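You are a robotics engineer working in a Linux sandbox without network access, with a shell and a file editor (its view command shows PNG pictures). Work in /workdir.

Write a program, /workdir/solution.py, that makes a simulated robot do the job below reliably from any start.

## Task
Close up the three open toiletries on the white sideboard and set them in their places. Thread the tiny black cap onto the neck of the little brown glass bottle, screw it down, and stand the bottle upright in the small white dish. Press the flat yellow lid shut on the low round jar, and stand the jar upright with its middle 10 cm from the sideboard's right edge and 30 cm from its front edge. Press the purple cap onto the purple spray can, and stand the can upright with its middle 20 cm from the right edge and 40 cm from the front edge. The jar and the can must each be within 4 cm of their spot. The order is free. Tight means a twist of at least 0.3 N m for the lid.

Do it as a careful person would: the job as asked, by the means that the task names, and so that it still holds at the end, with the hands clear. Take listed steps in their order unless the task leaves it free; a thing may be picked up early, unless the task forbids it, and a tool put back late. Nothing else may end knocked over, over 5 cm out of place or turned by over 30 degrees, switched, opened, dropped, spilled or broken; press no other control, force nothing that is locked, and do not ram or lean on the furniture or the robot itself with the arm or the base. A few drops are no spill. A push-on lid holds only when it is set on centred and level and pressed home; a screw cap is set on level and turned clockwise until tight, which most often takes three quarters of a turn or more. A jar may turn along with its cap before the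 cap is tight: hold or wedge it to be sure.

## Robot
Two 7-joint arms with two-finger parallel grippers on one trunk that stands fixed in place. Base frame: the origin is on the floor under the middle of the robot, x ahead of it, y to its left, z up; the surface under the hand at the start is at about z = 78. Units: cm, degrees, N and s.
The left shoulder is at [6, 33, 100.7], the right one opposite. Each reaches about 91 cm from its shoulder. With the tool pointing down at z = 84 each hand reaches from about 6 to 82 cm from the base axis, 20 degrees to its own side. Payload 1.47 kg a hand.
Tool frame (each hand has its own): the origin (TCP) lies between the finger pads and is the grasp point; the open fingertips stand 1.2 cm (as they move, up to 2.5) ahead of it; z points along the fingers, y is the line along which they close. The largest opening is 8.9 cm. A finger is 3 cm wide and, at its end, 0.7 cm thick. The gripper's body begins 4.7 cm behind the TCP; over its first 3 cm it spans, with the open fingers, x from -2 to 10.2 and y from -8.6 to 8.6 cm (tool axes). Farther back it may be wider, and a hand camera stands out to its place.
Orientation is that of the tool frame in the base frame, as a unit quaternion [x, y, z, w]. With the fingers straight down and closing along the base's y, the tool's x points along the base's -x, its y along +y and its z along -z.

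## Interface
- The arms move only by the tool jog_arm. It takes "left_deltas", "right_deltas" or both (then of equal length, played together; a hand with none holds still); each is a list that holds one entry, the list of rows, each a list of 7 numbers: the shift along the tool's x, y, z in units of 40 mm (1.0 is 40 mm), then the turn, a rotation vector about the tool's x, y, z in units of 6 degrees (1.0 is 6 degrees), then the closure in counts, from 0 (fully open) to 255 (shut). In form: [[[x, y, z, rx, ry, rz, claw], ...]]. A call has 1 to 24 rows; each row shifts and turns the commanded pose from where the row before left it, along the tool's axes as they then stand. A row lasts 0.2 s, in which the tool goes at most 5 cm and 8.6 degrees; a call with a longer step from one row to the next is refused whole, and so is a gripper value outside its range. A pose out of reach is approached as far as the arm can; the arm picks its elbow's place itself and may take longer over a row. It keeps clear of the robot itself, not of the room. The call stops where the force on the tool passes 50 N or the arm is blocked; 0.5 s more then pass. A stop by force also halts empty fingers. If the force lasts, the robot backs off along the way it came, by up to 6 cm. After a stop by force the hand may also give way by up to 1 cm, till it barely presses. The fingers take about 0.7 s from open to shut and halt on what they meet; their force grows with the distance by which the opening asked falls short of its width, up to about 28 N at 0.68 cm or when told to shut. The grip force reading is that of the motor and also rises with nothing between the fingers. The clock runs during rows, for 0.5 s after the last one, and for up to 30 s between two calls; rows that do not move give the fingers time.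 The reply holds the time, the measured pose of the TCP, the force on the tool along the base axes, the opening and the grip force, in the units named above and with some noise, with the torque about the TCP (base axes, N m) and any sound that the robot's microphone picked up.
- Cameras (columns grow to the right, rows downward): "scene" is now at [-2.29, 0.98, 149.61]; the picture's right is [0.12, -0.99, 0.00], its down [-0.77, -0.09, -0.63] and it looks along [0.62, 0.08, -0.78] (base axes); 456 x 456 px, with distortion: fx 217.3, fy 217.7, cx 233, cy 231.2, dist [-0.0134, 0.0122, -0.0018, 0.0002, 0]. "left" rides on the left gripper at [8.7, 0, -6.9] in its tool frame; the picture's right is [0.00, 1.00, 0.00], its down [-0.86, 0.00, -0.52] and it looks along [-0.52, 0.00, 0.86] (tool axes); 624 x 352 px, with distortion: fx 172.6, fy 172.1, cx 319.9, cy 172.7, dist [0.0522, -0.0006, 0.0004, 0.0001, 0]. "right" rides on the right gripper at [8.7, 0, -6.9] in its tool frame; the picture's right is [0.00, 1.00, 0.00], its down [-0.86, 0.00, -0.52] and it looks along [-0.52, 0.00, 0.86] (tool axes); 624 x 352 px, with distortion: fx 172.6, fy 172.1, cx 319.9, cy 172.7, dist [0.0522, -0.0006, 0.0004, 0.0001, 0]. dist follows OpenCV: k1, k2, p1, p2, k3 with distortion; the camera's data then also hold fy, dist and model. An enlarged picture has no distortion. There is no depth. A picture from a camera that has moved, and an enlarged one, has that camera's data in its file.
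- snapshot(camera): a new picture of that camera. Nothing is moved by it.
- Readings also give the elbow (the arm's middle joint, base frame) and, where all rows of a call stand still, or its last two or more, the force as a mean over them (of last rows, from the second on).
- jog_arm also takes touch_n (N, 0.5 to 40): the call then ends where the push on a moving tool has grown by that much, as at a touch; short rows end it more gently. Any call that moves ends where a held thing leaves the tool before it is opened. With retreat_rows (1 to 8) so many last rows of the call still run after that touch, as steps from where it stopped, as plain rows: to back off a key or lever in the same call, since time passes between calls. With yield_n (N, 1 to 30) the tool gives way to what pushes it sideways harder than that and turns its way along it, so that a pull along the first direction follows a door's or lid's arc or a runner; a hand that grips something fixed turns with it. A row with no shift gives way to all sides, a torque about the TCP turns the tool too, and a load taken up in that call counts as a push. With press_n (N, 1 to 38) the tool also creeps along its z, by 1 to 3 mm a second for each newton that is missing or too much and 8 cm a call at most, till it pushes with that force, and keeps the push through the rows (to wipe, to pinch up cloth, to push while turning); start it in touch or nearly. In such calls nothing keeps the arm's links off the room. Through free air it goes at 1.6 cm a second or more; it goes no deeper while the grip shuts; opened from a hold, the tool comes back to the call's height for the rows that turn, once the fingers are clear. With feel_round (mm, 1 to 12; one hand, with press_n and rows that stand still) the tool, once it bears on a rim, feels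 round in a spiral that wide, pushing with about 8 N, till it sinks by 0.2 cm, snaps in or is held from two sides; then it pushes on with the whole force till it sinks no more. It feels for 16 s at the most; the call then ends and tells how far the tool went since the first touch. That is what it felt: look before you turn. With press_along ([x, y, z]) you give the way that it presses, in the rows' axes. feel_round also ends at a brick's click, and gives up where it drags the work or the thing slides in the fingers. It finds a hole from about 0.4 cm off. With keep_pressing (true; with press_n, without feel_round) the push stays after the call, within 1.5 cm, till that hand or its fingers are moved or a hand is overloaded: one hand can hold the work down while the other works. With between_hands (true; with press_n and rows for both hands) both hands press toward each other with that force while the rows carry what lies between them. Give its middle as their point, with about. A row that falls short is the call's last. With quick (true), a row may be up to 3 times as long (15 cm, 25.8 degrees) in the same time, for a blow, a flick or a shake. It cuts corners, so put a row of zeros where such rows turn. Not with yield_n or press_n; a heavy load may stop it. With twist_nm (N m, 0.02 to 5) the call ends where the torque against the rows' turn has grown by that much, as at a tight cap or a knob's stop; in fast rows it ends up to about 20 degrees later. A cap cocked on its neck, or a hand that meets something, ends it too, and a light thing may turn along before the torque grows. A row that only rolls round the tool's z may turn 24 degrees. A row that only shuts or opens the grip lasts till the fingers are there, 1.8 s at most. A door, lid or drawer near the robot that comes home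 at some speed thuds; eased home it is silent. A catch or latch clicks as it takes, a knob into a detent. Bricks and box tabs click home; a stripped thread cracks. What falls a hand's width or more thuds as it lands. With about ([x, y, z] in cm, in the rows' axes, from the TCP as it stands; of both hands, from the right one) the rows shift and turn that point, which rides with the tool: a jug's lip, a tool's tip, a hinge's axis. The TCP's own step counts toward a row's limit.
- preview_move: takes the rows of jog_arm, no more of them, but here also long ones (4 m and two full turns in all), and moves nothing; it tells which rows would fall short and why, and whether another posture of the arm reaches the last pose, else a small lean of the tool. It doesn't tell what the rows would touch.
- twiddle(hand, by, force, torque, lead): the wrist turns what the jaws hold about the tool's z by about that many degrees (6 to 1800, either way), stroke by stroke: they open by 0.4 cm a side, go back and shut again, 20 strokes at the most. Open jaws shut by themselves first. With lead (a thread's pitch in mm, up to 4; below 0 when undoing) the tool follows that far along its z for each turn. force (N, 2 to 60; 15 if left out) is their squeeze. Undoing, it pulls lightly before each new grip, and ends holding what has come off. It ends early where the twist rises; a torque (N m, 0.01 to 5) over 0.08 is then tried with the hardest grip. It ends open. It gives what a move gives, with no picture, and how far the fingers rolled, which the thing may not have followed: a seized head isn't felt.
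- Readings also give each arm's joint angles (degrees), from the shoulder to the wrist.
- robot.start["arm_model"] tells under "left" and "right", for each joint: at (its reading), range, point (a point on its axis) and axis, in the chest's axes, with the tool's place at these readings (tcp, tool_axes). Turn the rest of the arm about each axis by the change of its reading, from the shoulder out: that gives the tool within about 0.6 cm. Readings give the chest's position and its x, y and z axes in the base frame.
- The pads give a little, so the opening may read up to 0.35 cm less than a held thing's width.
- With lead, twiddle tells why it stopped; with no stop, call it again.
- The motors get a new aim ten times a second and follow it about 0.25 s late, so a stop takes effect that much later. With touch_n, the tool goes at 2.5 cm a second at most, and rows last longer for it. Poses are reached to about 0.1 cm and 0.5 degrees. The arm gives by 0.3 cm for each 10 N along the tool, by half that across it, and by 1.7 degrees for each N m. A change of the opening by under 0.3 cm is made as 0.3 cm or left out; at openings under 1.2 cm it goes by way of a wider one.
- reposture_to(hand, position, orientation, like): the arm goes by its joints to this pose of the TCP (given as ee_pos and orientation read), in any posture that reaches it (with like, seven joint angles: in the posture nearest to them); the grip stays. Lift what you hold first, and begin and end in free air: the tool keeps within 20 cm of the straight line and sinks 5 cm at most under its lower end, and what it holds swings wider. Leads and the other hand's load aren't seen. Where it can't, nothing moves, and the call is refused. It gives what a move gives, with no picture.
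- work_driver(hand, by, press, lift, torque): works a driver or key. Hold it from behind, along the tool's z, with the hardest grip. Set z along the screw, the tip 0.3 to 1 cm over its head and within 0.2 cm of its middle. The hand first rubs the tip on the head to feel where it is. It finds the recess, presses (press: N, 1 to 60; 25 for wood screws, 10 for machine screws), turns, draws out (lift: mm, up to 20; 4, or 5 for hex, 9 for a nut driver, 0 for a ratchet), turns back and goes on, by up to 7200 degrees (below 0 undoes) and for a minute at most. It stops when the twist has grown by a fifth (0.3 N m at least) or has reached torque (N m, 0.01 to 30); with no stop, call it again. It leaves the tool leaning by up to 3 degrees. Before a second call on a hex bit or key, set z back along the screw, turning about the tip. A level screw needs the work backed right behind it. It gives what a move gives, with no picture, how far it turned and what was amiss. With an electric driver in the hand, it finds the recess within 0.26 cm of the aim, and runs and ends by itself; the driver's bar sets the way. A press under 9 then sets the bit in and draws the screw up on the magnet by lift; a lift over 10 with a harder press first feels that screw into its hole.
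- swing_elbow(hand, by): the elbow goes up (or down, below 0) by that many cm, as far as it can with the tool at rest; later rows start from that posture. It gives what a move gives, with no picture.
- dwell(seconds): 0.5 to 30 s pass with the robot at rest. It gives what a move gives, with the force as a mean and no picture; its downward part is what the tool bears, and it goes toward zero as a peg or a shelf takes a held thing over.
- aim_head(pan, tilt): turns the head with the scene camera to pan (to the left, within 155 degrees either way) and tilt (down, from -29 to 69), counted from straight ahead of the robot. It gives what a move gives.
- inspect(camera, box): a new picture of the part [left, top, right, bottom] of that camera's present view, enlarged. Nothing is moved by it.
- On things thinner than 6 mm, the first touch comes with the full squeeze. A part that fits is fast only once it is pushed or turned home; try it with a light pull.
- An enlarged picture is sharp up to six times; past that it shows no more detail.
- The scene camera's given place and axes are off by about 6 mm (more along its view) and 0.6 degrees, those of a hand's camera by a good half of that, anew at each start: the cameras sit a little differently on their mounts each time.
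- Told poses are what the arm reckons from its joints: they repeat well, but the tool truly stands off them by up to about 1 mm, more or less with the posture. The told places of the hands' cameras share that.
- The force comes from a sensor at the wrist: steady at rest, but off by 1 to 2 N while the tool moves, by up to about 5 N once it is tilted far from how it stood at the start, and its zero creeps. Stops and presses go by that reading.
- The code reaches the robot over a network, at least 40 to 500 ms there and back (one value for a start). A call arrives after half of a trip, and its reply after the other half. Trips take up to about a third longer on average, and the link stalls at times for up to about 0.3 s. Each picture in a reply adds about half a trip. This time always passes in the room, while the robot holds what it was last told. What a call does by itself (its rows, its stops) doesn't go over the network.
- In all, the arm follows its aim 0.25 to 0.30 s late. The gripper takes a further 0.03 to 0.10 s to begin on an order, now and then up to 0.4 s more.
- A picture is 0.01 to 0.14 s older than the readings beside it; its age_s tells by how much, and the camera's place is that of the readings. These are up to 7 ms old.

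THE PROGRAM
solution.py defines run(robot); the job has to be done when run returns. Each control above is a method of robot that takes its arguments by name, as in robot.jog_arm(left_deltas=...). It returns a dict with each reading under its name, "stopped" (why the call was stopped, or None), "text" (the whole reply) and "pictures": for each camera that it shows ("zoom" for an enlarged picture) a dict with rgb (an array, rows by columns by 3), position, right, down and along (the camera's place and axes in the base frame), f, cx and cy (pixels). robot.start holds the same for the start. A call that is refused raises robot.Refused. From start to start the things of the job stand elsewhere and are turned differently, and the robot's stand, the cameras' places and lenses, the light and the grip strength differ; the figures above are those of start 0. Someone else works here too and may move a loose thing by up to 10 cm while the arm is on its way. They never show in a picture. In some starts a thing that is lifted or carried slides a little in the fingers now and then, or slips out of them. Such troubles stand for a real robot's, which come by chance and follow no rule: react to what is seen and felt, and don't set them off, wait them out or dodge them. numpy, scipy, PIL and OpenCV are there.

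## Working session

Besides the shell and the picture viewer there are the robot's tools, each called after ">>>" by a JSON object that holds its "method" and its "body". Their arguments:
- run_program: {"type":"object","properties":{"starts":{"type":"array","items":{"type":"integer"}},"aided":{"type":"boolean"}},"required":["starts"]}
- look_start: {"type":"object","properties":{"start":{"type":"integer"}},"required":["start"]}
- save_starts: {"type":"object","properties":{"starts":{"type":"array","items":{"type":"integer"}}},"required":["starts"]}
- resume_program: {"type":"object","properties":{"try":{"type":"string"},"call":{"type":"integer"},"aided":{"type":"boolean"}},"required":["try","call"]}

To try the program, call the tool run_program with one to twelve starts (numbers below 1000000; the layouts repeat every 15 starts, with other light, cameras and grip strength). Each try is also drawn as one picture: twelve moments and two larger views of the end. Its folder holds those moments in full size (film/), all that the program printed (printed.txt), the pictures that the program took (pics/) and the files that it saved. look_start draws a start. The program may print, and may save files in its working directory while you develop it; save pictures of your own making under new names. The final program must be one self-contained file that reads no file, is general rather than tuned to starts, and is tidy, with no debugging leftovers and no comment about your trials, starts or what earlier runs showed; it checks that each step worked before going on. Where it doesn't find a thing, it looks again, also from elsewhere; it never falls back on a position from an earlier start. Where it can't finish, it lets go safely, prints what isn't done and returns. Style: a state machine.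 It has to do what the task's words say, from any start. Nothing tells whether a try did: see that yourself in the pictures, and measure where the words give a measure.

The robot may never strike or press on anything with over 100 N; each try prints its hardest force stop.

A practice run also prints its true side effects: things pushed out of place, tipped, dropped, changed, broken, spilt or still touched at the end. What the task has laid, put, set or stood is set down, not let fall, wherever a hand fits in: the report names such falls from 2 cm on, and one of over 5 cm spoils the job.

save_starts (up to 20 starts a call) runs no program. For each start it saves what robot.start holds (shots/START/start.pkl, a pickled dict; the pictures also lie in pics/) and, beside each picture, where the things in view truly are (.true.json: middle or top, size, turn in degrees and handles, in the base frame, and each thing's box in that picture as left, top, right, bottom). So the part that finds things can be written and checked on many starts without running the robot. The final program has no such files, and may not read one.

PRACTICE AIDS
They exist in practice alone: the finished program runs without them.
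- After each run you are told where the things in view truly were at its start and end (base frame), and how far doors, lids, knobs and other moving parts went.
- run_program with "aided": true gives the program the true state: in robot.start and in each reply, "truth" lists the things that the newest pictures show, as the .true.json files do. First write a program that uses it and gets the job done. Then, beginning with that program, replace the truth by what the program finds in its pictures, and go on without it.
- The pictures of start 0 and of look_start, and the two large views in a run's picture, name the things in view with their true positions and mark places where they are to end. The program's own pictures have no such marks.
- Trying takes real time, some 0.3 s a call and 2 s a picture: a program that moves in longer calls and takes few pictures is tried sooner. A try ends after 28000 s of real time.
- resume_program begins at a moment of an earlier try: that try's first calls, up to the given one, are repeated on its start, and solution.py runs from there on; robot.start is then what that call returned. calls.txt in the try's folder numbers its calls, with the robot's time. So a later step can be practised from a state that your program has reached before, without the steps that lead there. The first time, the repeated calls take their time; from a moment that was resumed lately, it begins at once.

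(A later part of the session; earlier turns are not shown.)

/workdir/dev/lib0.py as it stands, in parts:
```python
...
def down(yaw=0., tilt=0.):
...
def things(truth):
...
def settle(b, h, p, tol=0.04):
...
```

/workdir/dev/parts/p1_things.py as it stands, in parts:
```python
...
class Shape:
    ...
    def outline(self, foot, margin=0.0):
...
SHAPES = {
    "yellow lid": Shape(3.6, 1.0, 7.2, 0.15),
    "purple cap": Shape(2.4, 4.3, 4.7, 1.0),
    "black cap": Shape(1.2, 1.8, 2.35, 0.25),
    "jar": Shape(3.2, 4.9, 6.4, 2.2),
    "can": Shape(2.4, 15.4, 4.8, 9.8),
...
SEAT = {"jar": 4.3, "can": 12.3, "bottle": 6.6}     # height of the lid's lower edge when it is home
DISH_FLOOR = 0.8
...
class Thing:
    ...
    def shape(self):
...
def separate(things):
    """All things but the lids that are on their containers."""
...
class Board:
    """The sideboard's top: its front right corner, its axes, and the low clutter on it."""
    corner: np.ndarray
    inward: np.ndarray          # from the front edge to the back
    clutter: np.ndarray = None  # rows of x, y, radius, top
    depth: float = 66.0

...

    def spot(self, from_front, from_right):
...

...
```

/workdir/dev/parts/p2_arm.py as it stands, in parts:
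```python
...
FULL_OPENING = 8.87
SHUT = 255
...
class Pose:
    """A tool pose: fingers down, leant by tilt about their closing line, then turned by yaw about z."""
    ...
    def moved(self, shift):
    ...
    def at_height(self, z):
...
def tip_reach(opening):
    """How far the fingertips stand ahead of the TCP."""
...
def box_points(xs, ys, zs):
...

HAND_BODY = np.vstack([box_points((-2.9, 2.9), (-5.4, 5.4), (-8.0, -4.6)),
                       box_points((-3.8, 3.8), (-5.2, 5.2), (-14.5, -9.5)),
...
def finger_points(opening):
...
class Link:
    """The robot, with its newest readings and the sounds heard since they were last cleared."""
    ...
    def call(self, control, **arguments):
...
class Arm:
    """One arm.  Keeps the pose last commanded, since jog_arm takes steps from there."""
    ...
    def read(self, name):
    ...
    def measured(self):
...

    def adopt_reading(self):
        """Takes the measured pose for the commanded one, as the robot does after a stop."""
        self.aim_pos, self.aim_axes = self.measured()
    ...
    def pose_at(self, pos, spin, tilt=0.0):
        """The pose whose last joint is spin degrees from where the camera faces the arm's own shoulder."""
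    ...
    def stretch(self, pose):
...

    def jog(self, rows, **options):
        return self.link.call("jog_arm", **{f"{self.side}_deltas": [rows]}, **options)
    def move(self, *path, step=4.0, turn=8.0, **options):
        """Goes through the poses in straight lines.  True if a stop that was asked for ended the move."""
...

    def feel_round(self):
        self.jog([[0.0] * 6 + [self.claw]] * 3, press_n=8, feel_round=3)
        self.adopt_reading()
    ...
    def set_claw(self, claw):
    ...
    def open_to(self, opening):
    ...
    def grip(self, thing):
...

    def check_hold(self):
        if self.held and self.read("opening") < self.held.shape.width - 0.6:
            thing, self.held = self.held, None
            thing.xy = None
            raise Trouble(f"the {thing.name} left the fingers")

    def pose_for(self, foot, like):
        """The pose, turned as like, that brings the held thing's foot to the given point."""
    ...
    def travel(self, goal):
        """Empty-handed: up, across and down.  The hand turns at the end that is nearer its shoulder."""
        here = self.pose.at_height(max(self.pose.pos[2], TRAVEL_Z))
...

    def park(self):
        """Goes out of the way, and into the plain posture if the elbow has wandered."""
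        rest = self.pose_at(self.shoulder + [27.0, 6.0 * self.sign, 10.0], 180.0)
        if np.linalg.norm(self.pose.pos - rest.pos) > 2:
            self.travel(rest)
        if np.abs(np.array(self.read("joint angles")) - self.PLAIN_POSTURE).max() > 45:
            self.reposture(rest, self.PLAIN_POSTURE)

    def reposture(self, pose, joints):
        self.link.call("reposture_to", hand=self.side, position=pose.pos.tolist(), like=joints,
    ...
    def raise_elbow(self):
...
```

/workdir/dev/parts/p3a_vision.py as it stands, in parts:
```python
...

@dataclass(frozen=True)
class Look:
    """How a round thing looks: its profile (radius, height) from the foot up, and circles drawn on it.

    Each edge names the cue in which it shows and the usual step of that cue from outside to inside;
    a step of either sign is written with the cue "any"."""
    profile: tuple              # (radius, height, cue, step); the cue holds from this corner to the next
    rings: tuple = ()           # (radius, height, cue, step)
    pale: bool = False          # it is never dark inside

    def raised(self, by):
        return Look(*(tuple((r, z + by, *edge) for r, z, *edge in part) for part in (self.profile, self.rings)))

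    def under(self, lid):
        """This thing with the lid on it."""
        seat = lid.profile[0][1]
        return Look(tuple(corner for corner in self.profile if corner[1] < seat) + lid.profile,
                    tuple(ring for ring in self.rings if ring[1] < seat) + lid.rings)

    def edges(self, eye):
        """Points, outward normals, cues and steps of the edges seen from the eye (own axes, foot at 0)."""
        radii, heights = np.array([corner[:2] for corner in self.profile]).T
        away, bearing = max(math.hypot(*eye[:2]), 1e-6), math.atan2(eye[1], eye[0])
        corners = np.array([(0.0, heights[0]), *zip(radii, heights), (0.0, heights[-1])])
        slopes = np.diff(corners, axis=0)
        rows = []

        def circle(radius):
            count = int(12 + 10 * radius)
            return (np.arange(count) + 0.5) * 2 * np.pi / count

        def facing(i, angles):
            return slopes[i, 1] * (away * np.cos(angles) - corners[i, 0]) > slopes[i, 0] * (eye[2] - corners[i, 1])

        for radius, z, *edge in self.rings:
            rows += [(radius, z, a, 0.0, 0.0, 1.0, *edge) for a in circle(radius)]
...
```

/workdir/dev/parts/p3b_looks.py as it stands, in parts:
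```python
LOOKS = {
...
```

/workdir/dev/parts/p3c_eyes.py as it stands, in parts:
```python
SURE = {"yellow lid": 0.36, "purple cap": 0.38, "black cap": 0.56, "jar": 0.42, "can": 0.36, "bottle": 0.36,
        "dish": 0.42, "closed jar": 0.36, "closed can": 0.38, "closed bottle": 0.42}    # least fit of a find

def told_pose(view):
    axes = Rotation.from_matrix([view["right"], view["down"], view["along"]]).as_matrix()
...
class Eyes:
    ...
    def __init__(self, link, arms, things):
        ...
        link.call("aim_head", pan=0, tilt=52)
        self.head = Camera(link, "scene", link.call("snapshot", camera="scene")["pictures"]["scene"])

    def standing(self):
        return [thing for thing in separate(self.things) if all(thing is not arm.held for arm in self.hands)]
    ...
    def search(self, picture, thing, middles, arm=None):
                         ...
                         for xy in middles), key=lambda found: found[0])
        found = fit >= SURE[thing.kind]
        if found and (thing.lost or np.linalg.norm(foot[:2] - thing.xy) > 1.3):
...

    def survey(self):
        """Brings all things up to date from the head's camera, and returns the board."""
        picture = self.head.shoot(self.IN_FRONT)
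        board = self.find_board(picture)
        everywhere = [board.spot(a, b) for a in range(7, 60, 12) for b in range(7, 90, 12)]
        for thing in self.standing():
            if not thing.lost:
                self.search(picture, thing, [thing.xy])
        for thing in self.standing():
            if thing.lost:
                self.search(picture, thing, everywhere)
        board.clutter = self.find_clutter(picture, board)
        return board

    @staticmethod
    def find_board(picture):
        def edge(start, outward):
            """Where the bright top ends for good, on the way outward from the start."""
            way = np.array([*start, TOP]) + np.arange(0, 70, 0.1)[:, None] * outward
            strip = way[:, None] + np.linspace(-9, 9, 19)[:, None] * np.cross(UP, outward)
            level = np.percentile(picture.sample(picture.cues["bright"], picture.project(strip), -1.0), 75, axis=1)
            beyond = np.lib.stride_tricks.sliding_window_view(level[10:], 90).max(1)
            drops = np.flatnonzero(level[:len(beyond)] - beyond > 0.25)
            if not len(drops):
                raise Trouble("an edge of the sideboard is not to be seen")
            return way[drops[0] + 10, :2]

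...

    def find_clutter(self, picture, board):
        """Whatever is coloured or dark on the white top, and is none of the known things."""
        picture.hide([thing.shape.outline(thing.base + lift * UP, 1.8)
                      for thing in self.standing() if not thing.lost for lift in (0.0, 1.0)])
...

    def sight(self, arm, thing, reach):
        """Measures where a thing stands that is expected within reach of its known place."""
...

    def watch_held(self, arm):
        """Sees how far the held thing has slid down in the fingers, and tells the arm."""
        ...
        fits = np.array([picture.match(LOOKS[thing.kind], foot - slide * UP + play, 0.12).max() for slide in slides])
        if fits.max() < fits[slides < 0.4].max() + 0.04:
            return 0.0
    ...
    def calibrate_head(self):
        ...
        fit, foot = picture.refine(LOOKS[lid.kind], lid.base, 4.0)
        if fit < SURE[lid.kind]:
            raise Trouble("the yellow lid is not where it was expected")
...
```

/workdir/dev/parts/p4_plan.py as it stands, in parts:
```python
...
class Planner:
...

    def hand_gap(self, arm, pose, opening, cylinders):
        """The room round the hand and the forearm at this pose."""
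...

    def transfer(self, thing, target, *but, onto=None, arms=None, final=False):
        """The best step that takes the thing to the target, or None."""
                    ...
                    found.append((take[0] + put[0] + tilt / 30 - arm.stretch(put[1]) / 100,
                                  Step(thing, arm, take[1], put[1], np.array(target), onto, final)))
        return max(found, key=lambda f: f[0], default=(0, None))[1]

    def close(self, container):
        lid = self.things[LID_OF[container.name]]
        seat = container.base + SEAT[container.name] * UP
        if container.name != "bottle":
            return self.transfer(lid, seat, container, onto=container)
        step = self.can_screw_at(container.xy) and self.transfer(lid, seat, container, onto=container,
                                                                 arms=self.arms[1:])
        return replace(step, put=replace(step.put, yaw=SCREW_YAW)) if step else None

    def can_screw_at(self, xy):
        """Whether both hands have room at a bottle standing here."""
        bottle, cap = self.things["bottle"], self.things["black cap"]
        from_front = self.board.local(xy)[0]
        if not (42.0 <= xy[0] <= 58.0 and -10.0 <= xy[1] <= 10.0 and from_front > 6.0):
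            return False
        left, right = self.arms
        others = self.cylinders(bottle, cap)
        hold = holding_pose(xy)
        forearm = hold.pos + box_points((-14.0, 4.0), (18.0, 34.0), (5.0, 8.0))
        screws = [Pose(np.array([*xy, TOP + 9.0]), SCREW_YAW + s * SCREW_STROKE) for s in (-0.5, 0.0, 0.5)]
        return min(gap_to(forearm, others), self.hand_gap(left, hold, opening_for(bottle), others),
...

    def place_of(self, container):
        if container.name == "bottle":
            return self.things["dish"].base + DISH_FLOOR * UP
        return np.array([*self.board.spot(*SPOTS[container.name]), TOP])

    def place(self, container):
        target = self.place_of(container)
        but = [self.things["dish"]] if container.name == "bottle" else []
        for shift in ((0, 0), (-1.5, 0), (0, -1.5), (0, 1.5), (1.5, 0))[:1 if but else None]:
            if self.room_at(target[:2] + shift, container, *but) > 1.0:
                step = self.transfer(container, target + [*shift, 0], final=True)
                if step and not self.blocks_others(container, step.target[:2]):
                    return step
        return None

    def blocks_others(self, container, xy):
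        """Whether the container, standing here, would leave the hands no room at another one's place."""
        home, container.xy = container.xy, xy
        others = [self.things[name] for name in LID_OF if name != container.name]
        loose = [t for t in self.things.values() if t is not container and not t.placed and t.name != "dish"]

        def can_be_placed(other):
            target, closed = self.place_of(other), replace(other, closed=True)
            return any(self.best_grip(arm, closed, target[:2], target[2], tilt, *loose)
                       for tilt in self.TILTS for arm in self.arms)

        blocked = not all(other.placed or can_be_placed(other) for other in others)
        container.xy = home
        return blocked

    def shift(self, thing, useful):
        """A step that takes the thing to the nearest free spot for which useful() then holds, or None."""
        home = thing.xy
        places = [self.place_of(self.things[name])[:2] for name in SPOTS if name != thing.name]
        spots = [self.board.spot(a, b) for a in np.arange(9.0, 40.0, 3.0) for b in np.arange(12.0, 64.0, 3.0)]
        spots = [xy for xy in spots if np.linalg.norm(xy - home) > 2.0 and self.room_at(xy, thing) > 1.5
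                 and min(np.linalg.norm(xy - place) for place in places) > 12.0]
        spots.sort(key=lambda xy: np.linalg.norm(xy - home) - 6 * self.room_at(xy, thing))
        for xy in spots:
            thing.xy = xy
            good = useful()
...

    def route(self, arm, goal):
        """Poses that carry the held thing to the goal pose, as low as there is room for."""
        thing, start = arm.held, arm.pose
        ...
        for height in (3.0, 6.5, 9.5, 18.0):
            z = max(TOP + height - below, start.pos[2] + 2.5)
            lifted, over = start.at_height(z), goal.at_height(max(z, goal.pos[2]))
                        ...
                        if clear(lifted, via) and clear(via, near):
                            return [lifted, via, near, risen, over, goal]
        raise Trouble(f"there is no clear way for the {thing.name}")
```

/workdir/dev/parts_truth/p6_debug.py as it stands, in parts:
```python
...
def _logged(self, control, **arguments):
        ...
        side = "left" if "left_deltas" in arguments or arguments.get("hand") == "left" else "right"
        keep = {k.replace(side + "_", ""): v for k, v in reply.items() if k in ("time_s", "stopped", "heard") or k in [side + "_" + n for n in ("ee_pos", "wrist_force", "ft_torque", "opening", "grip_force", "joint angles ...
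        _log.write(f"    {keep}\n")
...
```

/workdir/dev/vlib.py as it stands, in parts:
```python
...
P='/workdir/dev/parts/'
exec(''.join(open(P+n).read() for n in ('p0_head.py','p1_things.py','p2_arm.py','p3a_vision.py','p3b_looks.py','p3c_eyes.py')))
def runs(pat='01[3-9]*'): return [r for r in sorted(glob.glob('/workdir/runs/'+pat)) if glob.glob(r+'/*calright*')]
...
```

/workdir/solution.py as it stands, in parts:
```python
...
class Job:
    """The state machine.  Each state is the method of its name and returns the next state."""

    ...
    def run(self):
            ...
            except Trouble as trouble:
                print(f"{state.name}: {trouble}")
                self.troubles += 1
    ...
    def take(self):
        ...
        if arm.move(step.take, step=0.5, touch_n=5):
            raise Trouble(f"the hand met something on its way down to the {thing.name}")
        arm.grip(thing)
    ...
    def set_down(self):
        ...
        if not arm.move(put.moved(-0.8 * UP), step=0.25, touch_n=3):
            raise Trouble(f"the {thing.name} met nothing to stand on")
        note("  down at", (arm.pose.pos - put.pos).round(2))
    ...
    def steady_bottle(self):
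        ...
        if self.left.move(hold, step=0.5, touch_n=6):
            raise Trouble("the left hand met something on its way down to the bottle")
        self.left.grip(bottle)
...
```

```bash
cd /workdir/dev/parts; python - <<'E'
a=open('p2_arm.py').read()
a=a.replace('''HAND_BODY = np.vstack([box_points((-2.9, 2.9), (-5.4, 5.4), (-8.0, -4.6)),''','''PALM = box_points((-2.4, 2.4), (-5.4, 5.4), (-8.0, -4.8))
HAND_BODY = np.vstack([box_points((-2.9, 2.9), (-5.4, 5.4), (-8.0, -4.6)),''')
a=a.replace('''    def adopt_reading(self):
        """Takes the measured pose for the commanded one, as the robot does after a stop."""''','''    def solids(self):
        """The fingers and the palm, each as a cloud of points."""
        pos, axes = self.measured()
        return [pos + part @ axes.T for part in (*finger_points(round(self.read("opening") + 0.4, 1)), PALM)]

    def held_foot(self):
        pos, axes = self.measured()
        return pos + axes @ self.held_at

    def adopt_reading(self):
        """Takes the measured pose for the commanded one, as the robot does after a stop."""''')
a=a.replace('''    def jog(self, rows, **options):''','''    def within_reach(self, pose):
        """The pose, drawn toward the shoulder as far as it has to be."""
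        while self.stretch(pose) > self.LONGEST - 2.0:
            pose = pose.moved(0.02 * (self.shoulder - pose.pos) * [1, 1, 0])
        return pose

    def jog(self, rows, **options):''')
a=a.replace('''    def feel_round(self):
        self.jog([[0.0] * 6 + [self.claw]] * 3, press_n=8, feel_round=3)''','''    def settle(self, pose):
        """Goes to a pose in free air, and makes up for what it missed."""
        self.move(pose, step=2.0)
        if np.linalg.norm(self.measured()[0] - pose.pos) > 0.05:
            self.adopt_reading()
            self.move(pose)

    def rise(self, by):
        self.move(self.pose.moved(by * UP), step=2.0)

    def feel_round(self, force):
        self.jog([[0.0] * 6 + [self.claw]] * 3, press_n=force, feel_round=3)''')
old=a[a.index('    def check_hold'):a.index('    def pose_for')]
a=a.replace(old,'''    def check_hold(self):
        if self.held and self.read("opening") < self.held.shape.width / 2:
            thing, self.held = self.held, None
            thing.xy, thing.lost = self.held_foot()[:2], True
            raise Trouble(f"the {thing.name} left the fingers")

''')
a=a.replace('''"""Empty-handed: up, across and down.''','''"""Up, across and down.''')
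old=a[a.index('    def park'):a.index('    def reposture')]
a=a.replace(old,'''    def park(self):
        """Goes out of the way, and into the plain posture if the elbow has wandered."""
        rest = self.pose_at(self.shoulder + [27.0, 6.0 * self.sign, 10.0], 180.0, self.pose.tilt if self.held else 0.0)
        if np.linalg.norm(self.pose.pos - rest.pos) > 2:
            self.travel(rest)
        if not self.held and np.abs(np.array(self.read("joint angles")) - self.PLAIN_POSTURE).max() > 45:
            self.reposture(rest, self.PLAIN_POSTURE)

''')
open('p2_arm.py','w').write(a)

e=open('p3c_eyes.py').read()
old=e[e.index('    def survey(self):'):e.index('    @staticmethod\n    def find_board')]
e=e.replace(old,'''    def survey(self):
        """Brings all things up to date from the head's camera."""
        self.overview = picture = self.head.shoot(self.IN_FRONT)
        self.board = self.find_board(picture)
        everywhere = [self.board.spot(a, b) for a in range(7, 60, 12) for b in range(7, 90, 12)]
        for thing in self.standing():
            if not thing.lost:
                self.search(picture, thing, [thing.xy])
        for thing in self.standing():
            if thing.lost:
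                self.search(picture, thing, everywhere)
        for name, lid in LID_OF.items():
            self.reconsider(picture, self.things[name], self.things[lid], everywhere)

    def reconsider(self, picture, container, lid, everywhere):
        """A container that is not found may have lost its lid, or gained one that is not found either."""
        if container.lost and (container.closed or lid.lost):
            other_way = [replace(container, closed=not container.closed, fast=False), replace(lid, lost=True)]
            sought = other_way if container.closed else other_way[:1]
            for thing in sought:
                self.search(picture, thing, everywhere)
            if not any(thing.lost for thing in sought):
                for thing, found in zip((container, lid), other_way):
                    vars(thing).update(vars(found))

''')
e=e.replace('''    def find_clutter(self, picture, board):
        """Whatever is coloured or dark on the white top, and is none of the known things."""
''','''    def clutter(self):
        """Low cylinders (x, y, radius, top) over all that is coloured or dark and is no known thing."""
        picture, board = self.overview, self.board
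''')
e=e.replace('''        self.head = Camera(link, "scene", link.call("snapshot", camera="scene")["pictures"]["scene"])
''','''        self.head = Camera(link, "scene", link.call("snapshot", camera="scene")["pictures"]["scene"])
        self.overview = self.board = None
''')
old=e[e.index('    def sight(self'):e.index('    def watch_held')]
e=e.replace(old,'''    def sight(self, arm, thing, reach, part=None):
        """Measures where a thing stands that is expected within reach of its known place."""
        picture = self.hands[arm].shoot(thing.shape.outline(thing.base, 2 * reach))
        picture.hide(self.in_the_way(thing, arm))
        fit, foot = picture.refine(LOOKS[part or thing.kind], thing.base, reach)
        if fit < SURE[part or thing.kind][1]:
            thing.lost = True
            raise Trouble(f"the {thing.name} is not where it was expected")
        thing.xy = foot[:2]
        return picture

''')
e=e.replace("fit >= SURE[thing.kind]","fit >= SURE[thing.kind][0]").replace("fit < SURE[lid.kind]","fit < SURE[lid.kind][0]")
old=e[:e.index('def told_pose')]
e=e.replace(old,'''# The least fit that counts as a find: in a search, and close up where the thing is expected.
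SURE = {"yellow lid": (0.36, 0.36), "purple cap": (0.43, 0.36), "black cap": (0.53, 0.4), "jar": (0.45, 0.38),
        "can": (0.34, 0.22), "bottle": (0.38, 0.35), "neck": (0.33, 0.33), "dish": (0.45, 0.3),
        "closed jar": (0.38, 0.36), "closed can": (0.38, 0.3), "closed bottle": (0.44, 0.28)}


''')
e=e.replace("fits[slides < 0.4].max() + 0.04","fits[slides < 0.4].max() + 0.035")
open('p3c_eyes.py','w').write(e)

t=open('p1_things.py').read()
t=t.replace('''"""The sideboard's top: its front right corner, its axes, and the low clutter on it."""''','''"""The sideboard's top."""''')
t=t.replace('''    corner: np.ndarray
    inward''','''    corner: np.ndarray          # the front right one
    inward''').replace("    clutter: np.ndarray = None  # rows of x, y, radius, top\n","")
open('p1_things.py','w').write(t)

p=open('p4_plan.py').read()
old=p[p.index('@dataclass\nclass Step:'):p.index('    def hand_gap')]
p=p.replace(old,'''@dataclass
class Step:
    """A thing is taken up and set down, or put on its container; or a lid that is on is made fast."""
    thing: Thing
    arm: Arm
    take: Pose
    put: Pose
    target: np.ndarray          # where the thing's foot is to go
    onto: Thing = None          # the container that is to be closed; the thing itself if its lid is on


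class Planner:
    """Chooses hands, grips, spots and routes that keep clear of everything else."""

    LEAST_GAP, GOOD_GAP = 0.8, 2.5
    TILTS = (0.0, -15.0, -25.0, -35.0, -45.0, -55.0, -62.0)

    def __init__(self, arms, things, board, clutter):
        self.arms, self.things, self.board, self.clutter = arms, things, board, clutter
        self.dish = things["dish"]
        self.containers = [things[name] for name in ("can", "jar", "bottle")]
        for thing in things.values():
            in_dish = not (thing.lost or self.dish.lost) and 0 < np.linalg.norm(thing.xy - self.dish.xy) < 3.0
            thing.foot = TOP + DISH_FLOOR * in_dish
        for container in self.containers:
            place = self.place_of(container)
            container.placed = (container.fast and not container.lost and place is not None and
                                np.linalg.norm(container.xy - place[:2]) < (2.8 if container.name in SPOTS else 1.8))

    def cylinders(self, *but):
        rows = [[*t.xy, t.shape.radius, t.foot + t.shape.height] for t in separate(self.things)
                if not t.lost and t not in but]
        return np.vstack([np.reshape(rows, (-1, 4)), self.clutter])

''')
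p=p.replace("def transfer(self, thing, target, *but, onto=None, arms=None, final=False):","def transfer(self, thing, target, *but, onto=None, arms=None):").replace("np.array(target), onto, final)))","np.array(target), onto)))")
old=p[p.index('    def close(self'):p.index('    def can_screw_at')]
p=p.replace(old,'''    def close(self, container):
        """The step that puts the lid on, or makes it fast where it is on already; or None."""
        lid = self.things[LID_OF[container.name]]
        seat = container.base + SEAT[container.name] * UP
        if lid.lost and not container.closed:
            return None
        if container.name != "bottle":
            if container.closed:
                return self.transfer(container, container.base, onto=container)
            return self.transfer(lid, seat, container, onto=container)
        if not self.can_screw_at(container.xy):
            return None
        right = self.arms[1]
        put = replace(grip_pose(right, lid, container.xy, seat[2], 0.0, 0.0), yaw=SCREW_YAW)
        if container.closed:
            return Step(container, right, put, put, container.base, container)
        step = self.transfer(lid, seat, container, onto=container, arms=[right])
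        return step and replace(step, put=put)

''')
old=p[p.index('    def place_of'):p.index('    def route')]
p=p.replace(old,'''    def place_of(self, container):
        if container.name in SPOTS:
            return np.array([*self.board.spot(*SPOTS[container.name]), TOP])
        return None if self.dish.lost else self.dish.base + DISH_FLOOR * UP

    def place(self, container):
        """The step that stands the container in its place, or None."""
        target = self.place_of(container)
        if container.name not in SPOTS:
            free = target is not None and self.room_at(target[:2], container, self.dish) > 1.0
            return self.transfer(container, target) if free else None
        for shift in ((0, 0), (-1.5, 0), (0, -1.5), (0, 1.5), (1.5, 0)):
            if self.room_at(target[:2] + shift, container) > 1.0:
                step = self.transfer(container, target + [*shift, 0])
                if step and not self.blocks_others(container, step.target[:2]):
                    return step
        return None

    def blocks_others(self, container, xy):
        """Whether the container, standing here, would leave the hands no room at another one's place."""
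        home, container.xy = container.xy, xy
        loose = [t for t in self.things.values() if t not in (container, self.dish) and not t.placed]

        def can_be_placed(other):
            target, closed = self.place_of(other), replace(other, closed=True)
            return target is None or any(self.best_grip(arm, closed, target[:2], target[2], tilt, *loose)
                                         for tilt in self.TILTS for arm in self.arms)

        blocked = not all(can_be_placed(other) for other in self.containers if other in loose)
        container.xy = home
        return blocked

    def free_spots(self, thing):
        """Where the thing could stand for a while, the near and roomy spots first."""
        places = [self.board.spot(*spot) for name, spot in SPOTS.items() if name != thing.name]
        spots = [self.board.spot(a, b) for a in np.arange(9.0, 40.0, 3.0) for b in np.arange(12.0, 64.0, 3.0)]
        spots = [xy for xy in spots
                 if self.room_at(xy, thing) > 1.5 and min(np.linalg.norm(xy - place) for place in places) > 12.0]
        return sorted(spots, key=lambda xy: np.linalg.norm(xy - thing.xy) - 6 * self.room_at(xy, thing))

    def shift(self, thing, useful):
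        """A step that takes the thing to a free spot for which useful() then holds, or None."""
        home = thing.xy
        for xy in self.free_spots(thing) if self.transfer(thing, thing.base) else []:
            thing.xy = xy
            good = np.linalg.norm(xy - home) > 2.0 and useful()
            thing.xy = home
            step = good and self.transfer(thing, [*xy, TOP])
            if step:
                return step
        return None

    def put_down(self, arm):
        """The step that frees a hand of what it holds."""
        for xy in self.free_spots(arm.held):
            put = self.best_grip(arm, arm.held, xy, TOP, arm.pose.tilt)
            if put:
                return Step(arm.held, arm, arm.pose, put[1], np.array([*xy, TOP]))
        raise Trouble(f"there is no room to put the {arm.held.name} down")

    def advance(self, container):
        return self.place(container) if container.fast else self.close(container)

    def next_step(self, pending):
        """The next thing to do for one of these containers, else a move that makes room for it, else None."""
        for container in pending:
            step = self.advance(container)
            if step:
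                return step
        loose = [t for t in separate(self.things) if not (t.lost or t.placed or t is self.dish)
                 and t.closed == t.fast]
        for container in pending:
            own = (container.name, LID_OF[container.name])
            for thing in sorted(loose, key=lambda t: (t.name not in own, t.name not in LID_OF)):
                step = self.shift(thing, lambda: self.advance(container))
                if step:
                    return step
        return None

    def lowest_view(self, thing):
        """The least height at which an open hand can turn all round above the thing."""
        cylinders = self.cylinders()
        for z in TOP + np.array([7.0, 10.0, 14.0]):
            poses = [(arm, arm.within_reach(arm.pose_at([*thing.xy, z], spin)))
                     for arm in self.arms for spin in range(60, 301, 20)]
            if all(self.hand_gap(arm, pose, FULL_OPENING, cylinders) > 1.0 for arm, pose in poses):
                return z
        return TRAVEL_Z

''')
p=p.replace("z = max(TOP + height - below, start.pos[2] + 2.5)","z = max(max(TOP + height, thing.foot + 2.5) - below, start.pos[2])")
open('p4_plan.py','w').write(p)
E
cat > p5_job.py <<'E'


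# ------------------------------------------------------------------------------------------------- job

class State(enum.Enum):
    SURVEY = enum.auto()
    LOOK_AROUND = enum.auto()
    CALIBRATE = enum.auto()
    CHOOSE = enum.auto()
    APPROACH = enum.auto()
    TAKE = enum.auto()
    CARRY = enum.auto()
    SET_DOWN = enum.auto()
    SET_LID_ON = enum.auto()
    PRESS_LID = enum.auto()
    PRESS_TOP = enum.auto()
    STEADY_BOTTLE = enum.auto()
    SCREW_CAP = enum.auto()
    UNSCREW_CAP = enum.auto()
    LEAVE_BOTTLE = enum.auto()
    RECOVER = enum.auto()
    FINISH = enum.auto()


class Job:
    """The state machine.  Each state is the method of its name and returns the next state."""

    MOST_TROUBLES, MOST_STEPS, MOST_TRIES = 25, 45, 5
    TIGHT = 0.42                # N m
    LEAST_TURN = 150.0          # a cap that is stiff sooner sits cocked on its neck
    WAITING = {"jar": (-5.5, 2.0), "can": (-4.0, 1.5), "bottle": (10.0, -4.0)}  # of a lid: aside, over the rim

    def __init__(self, robot):
        self.link = Link(robot)
        self.left, self.right = self.arms = [Arm(self.link, "left"), Arm(self.link, "right")]
        self.things = {name: Thing(name) for name in LOOKS if name in SHAPES and "closed" not in name}
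        self.eyes = Eyes(self.link, self.arms, self.things)
        self.planner = self.step = None
        self.calibrated = self.stuck = False
        self.troubles = self.steps = 0
        self.tries = dict.fromkeys(LID_OF, 0)       # at closing each container
        self.not_found = set()
        self.turned = 0.0                           # how far the black cap is down its thread

    def run(self):
        state = State.SURVEY
        while state:
            try:
                state = getattr(self, state.name.lower())()
            except Trouble as trouble:
                print(f"{state.name}: {trouble}")
                self.troubles += 1
                state = State.RECOVER if self.troubles < self.MOST_TROUBLES else State.FINISH

    def missing(self):
        return [thing for thing in self.eyes.standing() if thing.lost and thing not in self.not_found]

    def clear_for(self, arm):
        (self.left if arm is self.right else self.right).park()

    def plan(self):
        self.planner = Planner(self.arms, self.things, self.eyes.board, self.eyes.clutter())

    def survey(self):
        for arm in (self.right, self.left):
            arm.park()
        self.eyes.survey()
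        self.not_found = {thing for thing in self.not_found if thing.lost}
        if self.missing() and not any(arm.held for arm in self.arms):
            return State.LOOK_AROUND
        return State.CHOOSE if self.calibrated else State.CALIBRATE

    def look_around(self):
        """Looks from above for what the head's camera does not find."""
        lookouts = [thing.xy for thing in self.missing() if thing.xy is not None]
        lookouts += [self.eyes.board.spot(a, b) for b in (14, 36, 58) for a in (14, 34, 52)]
        for xy in lookouts:
            if self.missing():
                arm = self.left if xy[1] > 0 else self.right
                self.clear_for(arm)
                arm.open_to(FULL_OPENING)
                arm.travel(arm.within_reach(arm.pose_at([*xy, TRAVEL_Z + 4.0], 180.0)))
                self.eyes.look_out(arm, xy, self.missing())
        self.not_found.update(self.missing())
        return State.CHOOSE if self.calibrated else State.CALIBRATE

    def calibrate(self):
        """Each hand looks at the yellow lid from six sides, which shows how the cameras sit on their mounts."""
        lid = self.things["yellow lid"]
        if lid.lost:
            return State.FINISH
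        self.plan()
        low = self.planner.lowest_view(lid)
        for arm in self.arms:
            self.clear_for(arm)
            arm.travel(arm.within_reach(arm.pose_at([*lid.xy, TRAVEL_Z], 60.0)))
            sightings, xy = [self.eyes.locate_lid(arm, 4.0)], lid.xy
            for z, spin in ((TRAVEL_Z, 180.0), (TRAVEL_Z, 300.0), (low, 300.0), (low, 180.0), (low, 60.0)):
                arm.move(arm.within_reach(arm.pose_at([*xy, z], spin)))
                sightings.append(self.eyes.locate_lid(arm, 1.6))
            self.eyes.calibrate_hand(arm, sightings)
        self.right.park()
        self.eyes.calibrate_head()
        for thing in self.things.values():
            thing.lost = True
        self.calibrated = True
        return State.SURVEY

    def choose(self):
        self.plan()
        for arm in self.arms:
            if arm.held:
                self.step = self.planner.put_down(arm)
                return State.CARRY
        pending = [c for c in self.planner.containers
                   if not (c.placed or c.lost) and (c.fast or self.tries[c.name] < self.MOST_TRIES)]
        self.steps += 1
        if not pending or self.steps > self.MOST_STEPS:
            return State.FINISH
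        self.step = step = self.planner.next_step(pending)
        was_stuck, self.stuck = self.stuck, step is None
        if self.stuck:
            return State.FINISH if was_stuck else State.SURVEY
        self.clear_for(step.arm)
        return State.STEADY_BOTTLE if step.onto is step.thing and step.thing.name == "bottle" else State.APPROACH

    def approach(self):
        """Goes over the thing, and looks at it from high up and from close by."""
        step, arm, thing = self.step, self.step.arm, self.step.thing
        planned = thing.xy
        arm.open_to(opening_for(thing))
        arm.travel(step.take.at_height(TRAVEL_Z))
        self.eyes.sight(arm, thing, 3.0)
        if np.linalg.norm(thing.xy - planned) > 1.5:
            return State.SURVEY
        arm.move(step.take.moved([*(thing.xy - planned), thing.shape.height - thing.shape.grip + 3.0]))
        self.eyes.sight(arm, thing, 0.9)
        step.take = step.take.moved([*(thing.xy - planned), 0.0])
        arm.settle(step.take.at_height(arm.pose.pos[2]))
        return State.PRESS_TOP if step.onto is thing else State.TAKE

    def take(self):
        step, arm, thing = self.step, self.step.arm, self.step.thing
        if arm.move(step.take, step=0.5, touch_n=5):
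            raise Trouble(f"the hand met something on its way down to the {thing.name}")
        arm.grip(thing)
        return State.CARRY

    def carry(self):
        """Carries the thing low to its goal, a lid to beside its container, and watches it in the fingers."""
        step, arm, thing = self.step, self.step.arm, self.step.thing
        if step.onto:
            aside, over = self.WAITING[step.onto.name]
            goal = arm.pose_for(step.onto.base + (step.onto.shape.height + over) * UP, step.put)
            goal = goal.moved(aside * goal.axes[:, 0])
        else:
            goal = arm.pose_for(step.target + (3.0 if step.target[2] == TOP else 5.0) * UP, step.put)
        for leg, pace in zip(self.planner.route(arm, goal), (1.0, 2.0, 2.0)):
            if all(np.linalg.norm(pose.pos - arm.pose.pos) < 0.1 and abs(pose.yaw - arm.pose.yaw) < 1 for pose in leg):
                continue
            arm.move(*leg, step=pace, turn=6.0)
            slide = self.eyes.watch_held(arm)
            below = arm.held_foot()[:2]
            if slide > 1.2 and self.planner.room_at(below, thing) > 0.5:
                print(f"The {thing.name} slid in the fingers; it is set down to be taken anew.")
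                self.step = Step(thing, arm, arm.pose, replace(arm.pose, tilt=step.put.tilt), np.array([*below, TOP]))
                return State.SET_DOWN
            if slide:
                return State.CARRY
        if not step.onto:
            return State.SET_DOWN
        return State.STEADY_BOTTLE if step.onto.name == "bottle" else State.SET_LID_ON

    def set_down(self):
        step, arm, thing = self.step, self.step.arm, self.step.thing
        if step.target[2] > TOP:
            self.eyes.sight(arm, self.things["dish"], 2.0)
            step.target = self.planner.place_of(thing)
        put = arm.pose_for(step.target, step.put)
        arm.move(put.at_height(arm.pose.pos[2]), step=1.0)
        if not arm.move(put.moved(-2.0 * UP), step=0.25, touch_n=3):
            raise Trouble(f"the {thing.name} met nothing to stand on")
        thing.xy, thing.foot = step.target[:2], step.target[2]
        arm.open_to(opening_for(thing))
        arm.move(arm.pose.at_height(max(arm.pose.pos[2], put.pos[2] + thing.shape.height - thing.shape.grip + 3.0)))
        self.eyes.sight(arm, thing, 0.9)
        return State.SURVEY

    def set_lid_on(self):
        """Looks where the container's mouth is, and lowers the lid onto it till it touches."""
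        step, arm, container = self.step, self.step.arm, self.step.onto
        if container.name == "bottle":
            view = arm.pose_for(container.base + (container.shape.height + 3.5) * UP, step.put)
            arm.move(arm.pose.at_height(view.pos[2]), view, step=2.0)
            self.eyes.sight(arm, container, 0.9, "neck")
        else:
            self.eyes.sight(arm, container, 2.0)
            self.eyes.sight(arm, container, 0.6)
        self.tries[container.name] += 1
        self.link.heard = ""
        step.put = home = arm.pose_for(container.base + SEAT[container.name] * UP, step.put)
        arm.move(home.at_height(arm.pose.pos[2]), step=2.0)
        arm.settle(home.moved((container.shape.height - SEAT[container.name] + 0.8) * UP))
        if not arm.move(home.moved(-0.8 * UP), step=0.15, touch_n=3):
            raise Trouble(f"the {step.thing.name} did not meet the {container.name}")
        if container.name != "bottle":
            return State.PRESS_LID
        if self.lid_height() > 0.8:
            arm.feel_round(8)
        if self.lid_height() > 0.8:
            raise Trouble("the black cap does not go over the neck")
        arm.move(home.at_height(arm.pose.pos[2]))
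        arm.held, container.closed, self.turned = None, True, 0.0
        return State.SCREW_CAP

    def lid_height(self):
        """How far the hand is above where it would be with the lid home."""
        return self.step.arm.measured()[0][2] - self.step.put.pos[2]

    def snapped(self):
        return "snap" in self.link.heard

    def press_lid(self):
        step, arm, container = self.step, self.step.arm, self.step.onto
        for force in (15, 19):
            if not self.snapped():
                arm.move(arm.pose.moved(-1.4 * UP), step=0.06, touch_n=force)
        if not self.snapped() and self.lid_height() > 0.3:
            arm.feel_round(18)
        if not self.snapped() and self.lid_height() > 0.3:
            raise Trouble(f"the {step.thing.name} does not go down")
        container.closed, container.fast = True, self.snapped()
        arm.open_to(opening_for(step.thing))
        arm.move(step.put.moved((step.thing.shape.height + 3.0) * UP), step=2.0)
        self.eyes.sight(arm, container, 0.9)
        return State.SURVEY

    def press_top(self):
        """Presses a lid that is on, but was not heard to snap, with the shut fingertips."""
        step, arm, container = self.step, self.step.arm, self.step.thing
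        self.tries[container.name] += 1
        self.link.heard = ""
        step.put = Pose(container.base + (container.shape.height + tip_reach(0.0)) * UP, step.take.yaw)
        arm.set_claw(SHUT)
        arm.settle(step.put.moved(1.5 * UP))
        pressed = arm.move(step.put.moved(-1.8 * UP), step=0.08, touch_n=28)
        container.fast = self.snapped() or pressed and abs(self.lid_height()) < 0.25
        arm.rise(4.0)
        if not container.fast:
            raise Trouble(f"the lid of the {container.name} does not go home")
        return State.SURVEY

    def steady_bottle(self):
        """The left hand takes the bottle from the side, so that it cannot turn along with its cap."""
        bottle, left = self.step.onto, self.left
        planned = bottle.xy
        left.open_to(opening_for(bottle))
        left.reposture(holding_pose(planned + [0.0, 10.0]).at_height(TRAVEL_Z + 10.0), HOLD_POSTURE)
        left.move(holding_pose(planned).at_height(TRAVEL_Z))
        left.raise_elbow()
        self.eyes.sight(left, bottle, 3.0)
        if np.linalg.norm(bottle.xy - planned) > 1.5:
            raise Trouble("the bottle has been moved")
        left.move(holding_pose(bottle.xy).moved(8.0 * UP))
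        self.eyes.sight(left, bottle, 0.9)
        left.settle(holding_pose(bottle.xy).moved(8.0 * UP))
        if left.move(holding_pose(bottle.xy), step=0.5, touch_n=6):
            raise Trouble("the left hand met something on its way down to the bottle")
        left.grip(bottle)
        if not bottle.closed:
            return State.SET_LID_ON
        self.tries["bottle"] += 1
        self.step.put = home = replace(self.step.put, pos=np.array([*bottle.xy, self.step.put.pos[2]]))
        self.right.open_to(SHAPES["black cap"].width + 1.5)
        self.right.travel(home.moved(6.0 * UP + 10.0 * home.axes[:, 0]))
        self.right.settle(home.moved(6.0 * UP))
        if self.right.move(home.moved(0.2 * UP), step=0.5, touch_n=5):
            raise Trouble("the right hand met something on its way down to the black cap")
        return State.SCREW_CAP

    def stroke(self, way):
        """Turns the cap as far as there is room, down its thread (way 1) or up (-1).  True if it got stiff."""
        arm, home = self.right, self.step.put
        if arm.claw != SHUT:
            arm.move(replace(home, yaw=SCREW_YAW + way * SCREW_STROKE / 2).moved(0.2 * UP))
            arm.set_claw(SHUT)
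            if abs(arm.read("opening") - SHAPES["black cap"].width) > 0.35:
                raise Trouble("the black cap is not between the fingers")
        before = arm.pose
        end = replace(home, yaw=SCREW_YAW - way * SCREW_STROKE / 2).at_height(before.pos[2] - 0.16 * way)
        arm.move(before.moved(-0.1 * way * UP))
        stiff = arm.move(end, turn=4.0, twist_nm=self.TIGHT if way > 0 else 2 * self.TIGHT)
        self.turned += before.yaw - arm.pose.yaw
        return stiff or abs(arm.read("ft_torque")[2]) > 0.8 * self.TIGHT

    def screw_cap(self):
        for _ in range(12):
            if self.stroke(1):
                if self.turned < self.LEAST_TURN and self.tries["bottle"] < 3:
                    return State.UNSCREW_CAP
                self.step.onto.fast = True
                return State.LEAVE_BOTTLE
            self.right.open_to(SHAPES["black cap"].width + 1.0)
        return State.UNSCREW_CAP

    def unscrew_cap(self):
        """Takes off a cap that is cocked or does not bite, so that it can be set on anew."""
        arm, bottle, cap = self.right, self.step.onto, self.things["black cap"]
        for _ in range(math.ceil(min(self.turned, 360.0) / SCREW_STROKE) + 2):
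            arm.open_to(cap.shape.width + 1.0)
            self.stroke(-1)
        height = self.lid_height()
        if arm.move(replace(arm.pose, yaw=SCREW_YAW).moved(3.0 * UP), step=0.25, touch_n=4):
            raise Trouble("the black cap neither gets tight nor comes off")
        arm.held, arm.held_at = cap, np.array([0.0, 0.0, tip_reach(cap.shape.width) + cap.shape.grip])
        bottle.closed, cap.lost = False, False
        raise Trouble("the black cap did not run down its thread and was taken off again")

    def leave_bottle(self):
        """The right hand draws away first, then the left one lets go."""
        left, right = self.arms
        if right.pose.pos[1] > -25.0:
            if not right.held:
                right.open_to(SHAPES["black cap"].width + 1.5)
            right.move(replace(right.pose, yaw=SCREW_YAW).moved(6.0 * UP), step=2.0)
            right.move(right.pose.moved(12.0 * right.pose.axes[:, 0]))
            right.park()
        left.open_to(opening_for(self.things["bottle"]))
        left.rise(8.0)
        return State.SURVEY

    def recover(self):
        """Lets go of all but what hangs in the air; that is put down after the next survey."""
        at_bottle = self.left.pose.tilt < HOLD_TILT + 10.0
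        for arm in (self.right,) if at_bottle else self.arms:
            if arm.held:
                arm.set_claw(SHUT)
                arm.check_hold()
            in_air = arm.held and arm.held_foot()[2] > arm.held.foot + 0.4
            if not in_air and arm.claw == SHUT and arm.read("opening") > 0.5:
                if arm.held:
                    arm.held.xy = arm.held_foot()[:2]
                arm.open_to(min(arm.read("opening") + 2.0, FULL_OPENING))
        return State.LEAVE_BOTTLE if at_bottle and self.left.pose.pos[2] < TRAVEL_Z - 5.0 else State.SURVEY

    def finish(self):
        for arm in (self.right, self.left):
            try:
                if arm.held and arm.held_foot()[2] > arm.held.foot + 0.4:
                    back = arm.pose_for(arm.held.base, arm.pose)
                    arm.travel(back.moved(6.0 * UP))
                    arm.move(back.moved(-2.0 * UP), step=0.25, touch_n=3)
                if arm.claw == SHUT:
                    arm.open_to(min(arm.read("opening") + 2.0, FULL_OPENING))
                arm.park()
            except Trouble as trouble:
                print(f"FINISH: {trouble}")
        for name, lid in LID_OF.items():
            container = self.things[name]
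            if not container.fast:
                print(f"Not done: the {lid} is not fast on the {name}.")
            if not container.placed:
                print(f"Not done: the {name} is not in its place.")
        if all(self.things[name].placed for name in LID_OF):
            print("All three are closed and stand in their places.")
        return None


def run(robot):
    Job(robot).run()
E
python - <<'E'
p=open('p5_job.py').read()
p=p.replace("        height = self.lid_height()\n","")
p=p.replace('''{name: Thing(name) for name in LOOKS if name in SHAPES and "closed" not in name}''','''{name: Thing(name) for name in SEARCH_ORDER}''')
open('p5_job.py','w').write(p)
e=open('p3c_eyes.py').read()
e=e.replace('# The least fit','''SEARCH_ORDER = ("yellow lid", "purple cap", "can", "bottle", "jar", "dish", "black cap")    # the plainest first
# The least fit''')
open('p3c_eyes.py','w').write(e)
q=open('p4_plan.py').read()
q=q.replace("return [lifted, via, near, risen, over, goal]","return [lifted], [via, near], [risen, over, goal]").replace('"""Poses that carry the held thing to the goal pose, as low as there is room for."""','"""Three legs (up, across, onto the goal) that carry the held thing as low as there is room for."""')
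open('p4_plan.py','w').write(q)
E
cat > p7_debug.py <<'E'


import pickle
_T = {}
def _truth(rep):
    for t in rep.get('truth', []):
        if 'size' not in t: continue
        n = t['name']
        if n == 'lid':
            s = sorted(t['size']); n = 'yellow lid' if s[-1] > 6.5 else 'purple cap' if s[-1] > 4 else 'black cap'
        else: n = n.split()[-1]
        _T[n] = t
_call2 = Link.call
_last = [None]
def _keep(self, control, **arguments):
    reply = _call2(self, control, **arguments); _truth(reply)
    if control == 'inspect':
        d = dict(reply['pictures']['zoom']); d['cam'] = arguments['camera']; d['truth'] = dict(_T); d['read'] = {k: v for k, v in self.reading.items() if k not in ('pictures', 'truth', 'arm_model', 'text')}
        _last[0] = d
    return reply
Link.call = _keep
_fit = [None]
_refine = Picture.refine
def _ref(self, *a, **k):
    r = _refine(self, *a, **k); _fit[0] = r if _fit[0] is None or r[0] > _fit[0][0] else _fit[0]; return r
Picture.refine = _ref
def _wrap(name, tell):
    inner = getattr(Eyes, name)
    def outer(self, *a, **k):
        _fit[0] = None; out = None
        try:
            out = inner(self, *a, **k); return out
        finally:
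            tag = tell(self, out, *a)
            if tag and _last[0] is not None:
                cam = self.head if _last[0]['cam'] == 'scene' else [c for r, c in self.hands.items() if r.side == _last[0]['cam']][0]
                _last[0].update(error=cam.error.copy(), white=cam.white, things={n: dict(vars(t)) for n, t in self.things.items()}, held={r.side: (r.held.name, r.held_at) for r in self.hands if r.held})
                pickle.dump(_last[0], open(f"{_count[0]:03d}_{tag}.pkl".replace(' ', ''), 'wb'))
    setattr(Eyes, name, outer)
def _err(t): return (t.xy - _T[t.name]['centre'][:2]).round(2) if t.name in _T and t.xy is not None else ''
def _sight(self, out, arm, thing, reach, part=None):
    note('sight', arm.side, part or thing.kind, reach, 'fit %.2f' % _fit[0][0], _fit[0][1][:2].round(2), 'LOST' if thing.lost else '', _err(thing)); return f'sight{reach}_{part or thing.kind}'
def _search(self, out, picture, thing, middles, arm=None):
    note('search', arm.side if arm else 'head', thing.kind, len(middles), 'fit %.2f' % _fit[0][0], _fit[0][1][:2].round(2), 'LOST' if thing.lost else '', _err(thing))
def _watch(self, out, arm):
    note('watch', arm.held.kind, out); return f'watch_{arm.held.kind}'
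_wrap('sight', _sight); _wrap('search', _search); _wrap('watch_held', _watch)
_wrap('survey', lambda self, out: 'scene'); _wrap('look_out', lambda self, out, *a: 'lookout')
_wrap('calibrate_hand', lambda self, out, arm, s: note('mount', arm.side, self.hands[arm].error.round(2)))
def _state(name):
    inner = getattr(Job, name)
    def outer(self):
        s = self.step
        note('STATE', name, self.link.reading['time_s'], (s.thing.kind, s.arm.side, s.take.tilt, s.target.round(1).tolist(), 'h %.2f' % self.lid_height(), 'turned %.0f' % self.turned) if s and name not in ('survey', 'choose') else '')
        try: return inner(self)
        except Trouble as t:
            note('TROUBLE', t); raise
    setattr(Job, name, outer)
for _s in State: _state(_s.name.lower())
E
cat > ../build.sh <<'E'
#!/bin/bash
cd /workdir/dev/parts
CORE="p0_head.py p1_things.py p2_arm.py p3a_vision.py p3b_looks.py p3c_eyes.py p4_plan.py p5_job.py"
case $1 in
 debug) cat $CORE p6_debug.py p7_debug.py $2 > /workdir/solution.py;;
 final) cat $CORE > /workdir/solution.py;;
esac
python -m py_compile /workdir/solution.py && wc -l /workdir/solution.py
E
rm p3_truth.py; ../build.sh debug; python -m pyflakes /workdir/solution.py 2>&1 | head
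```

```text
1428 /workdir/solution.py
python3.13: No module named pyflakes
```

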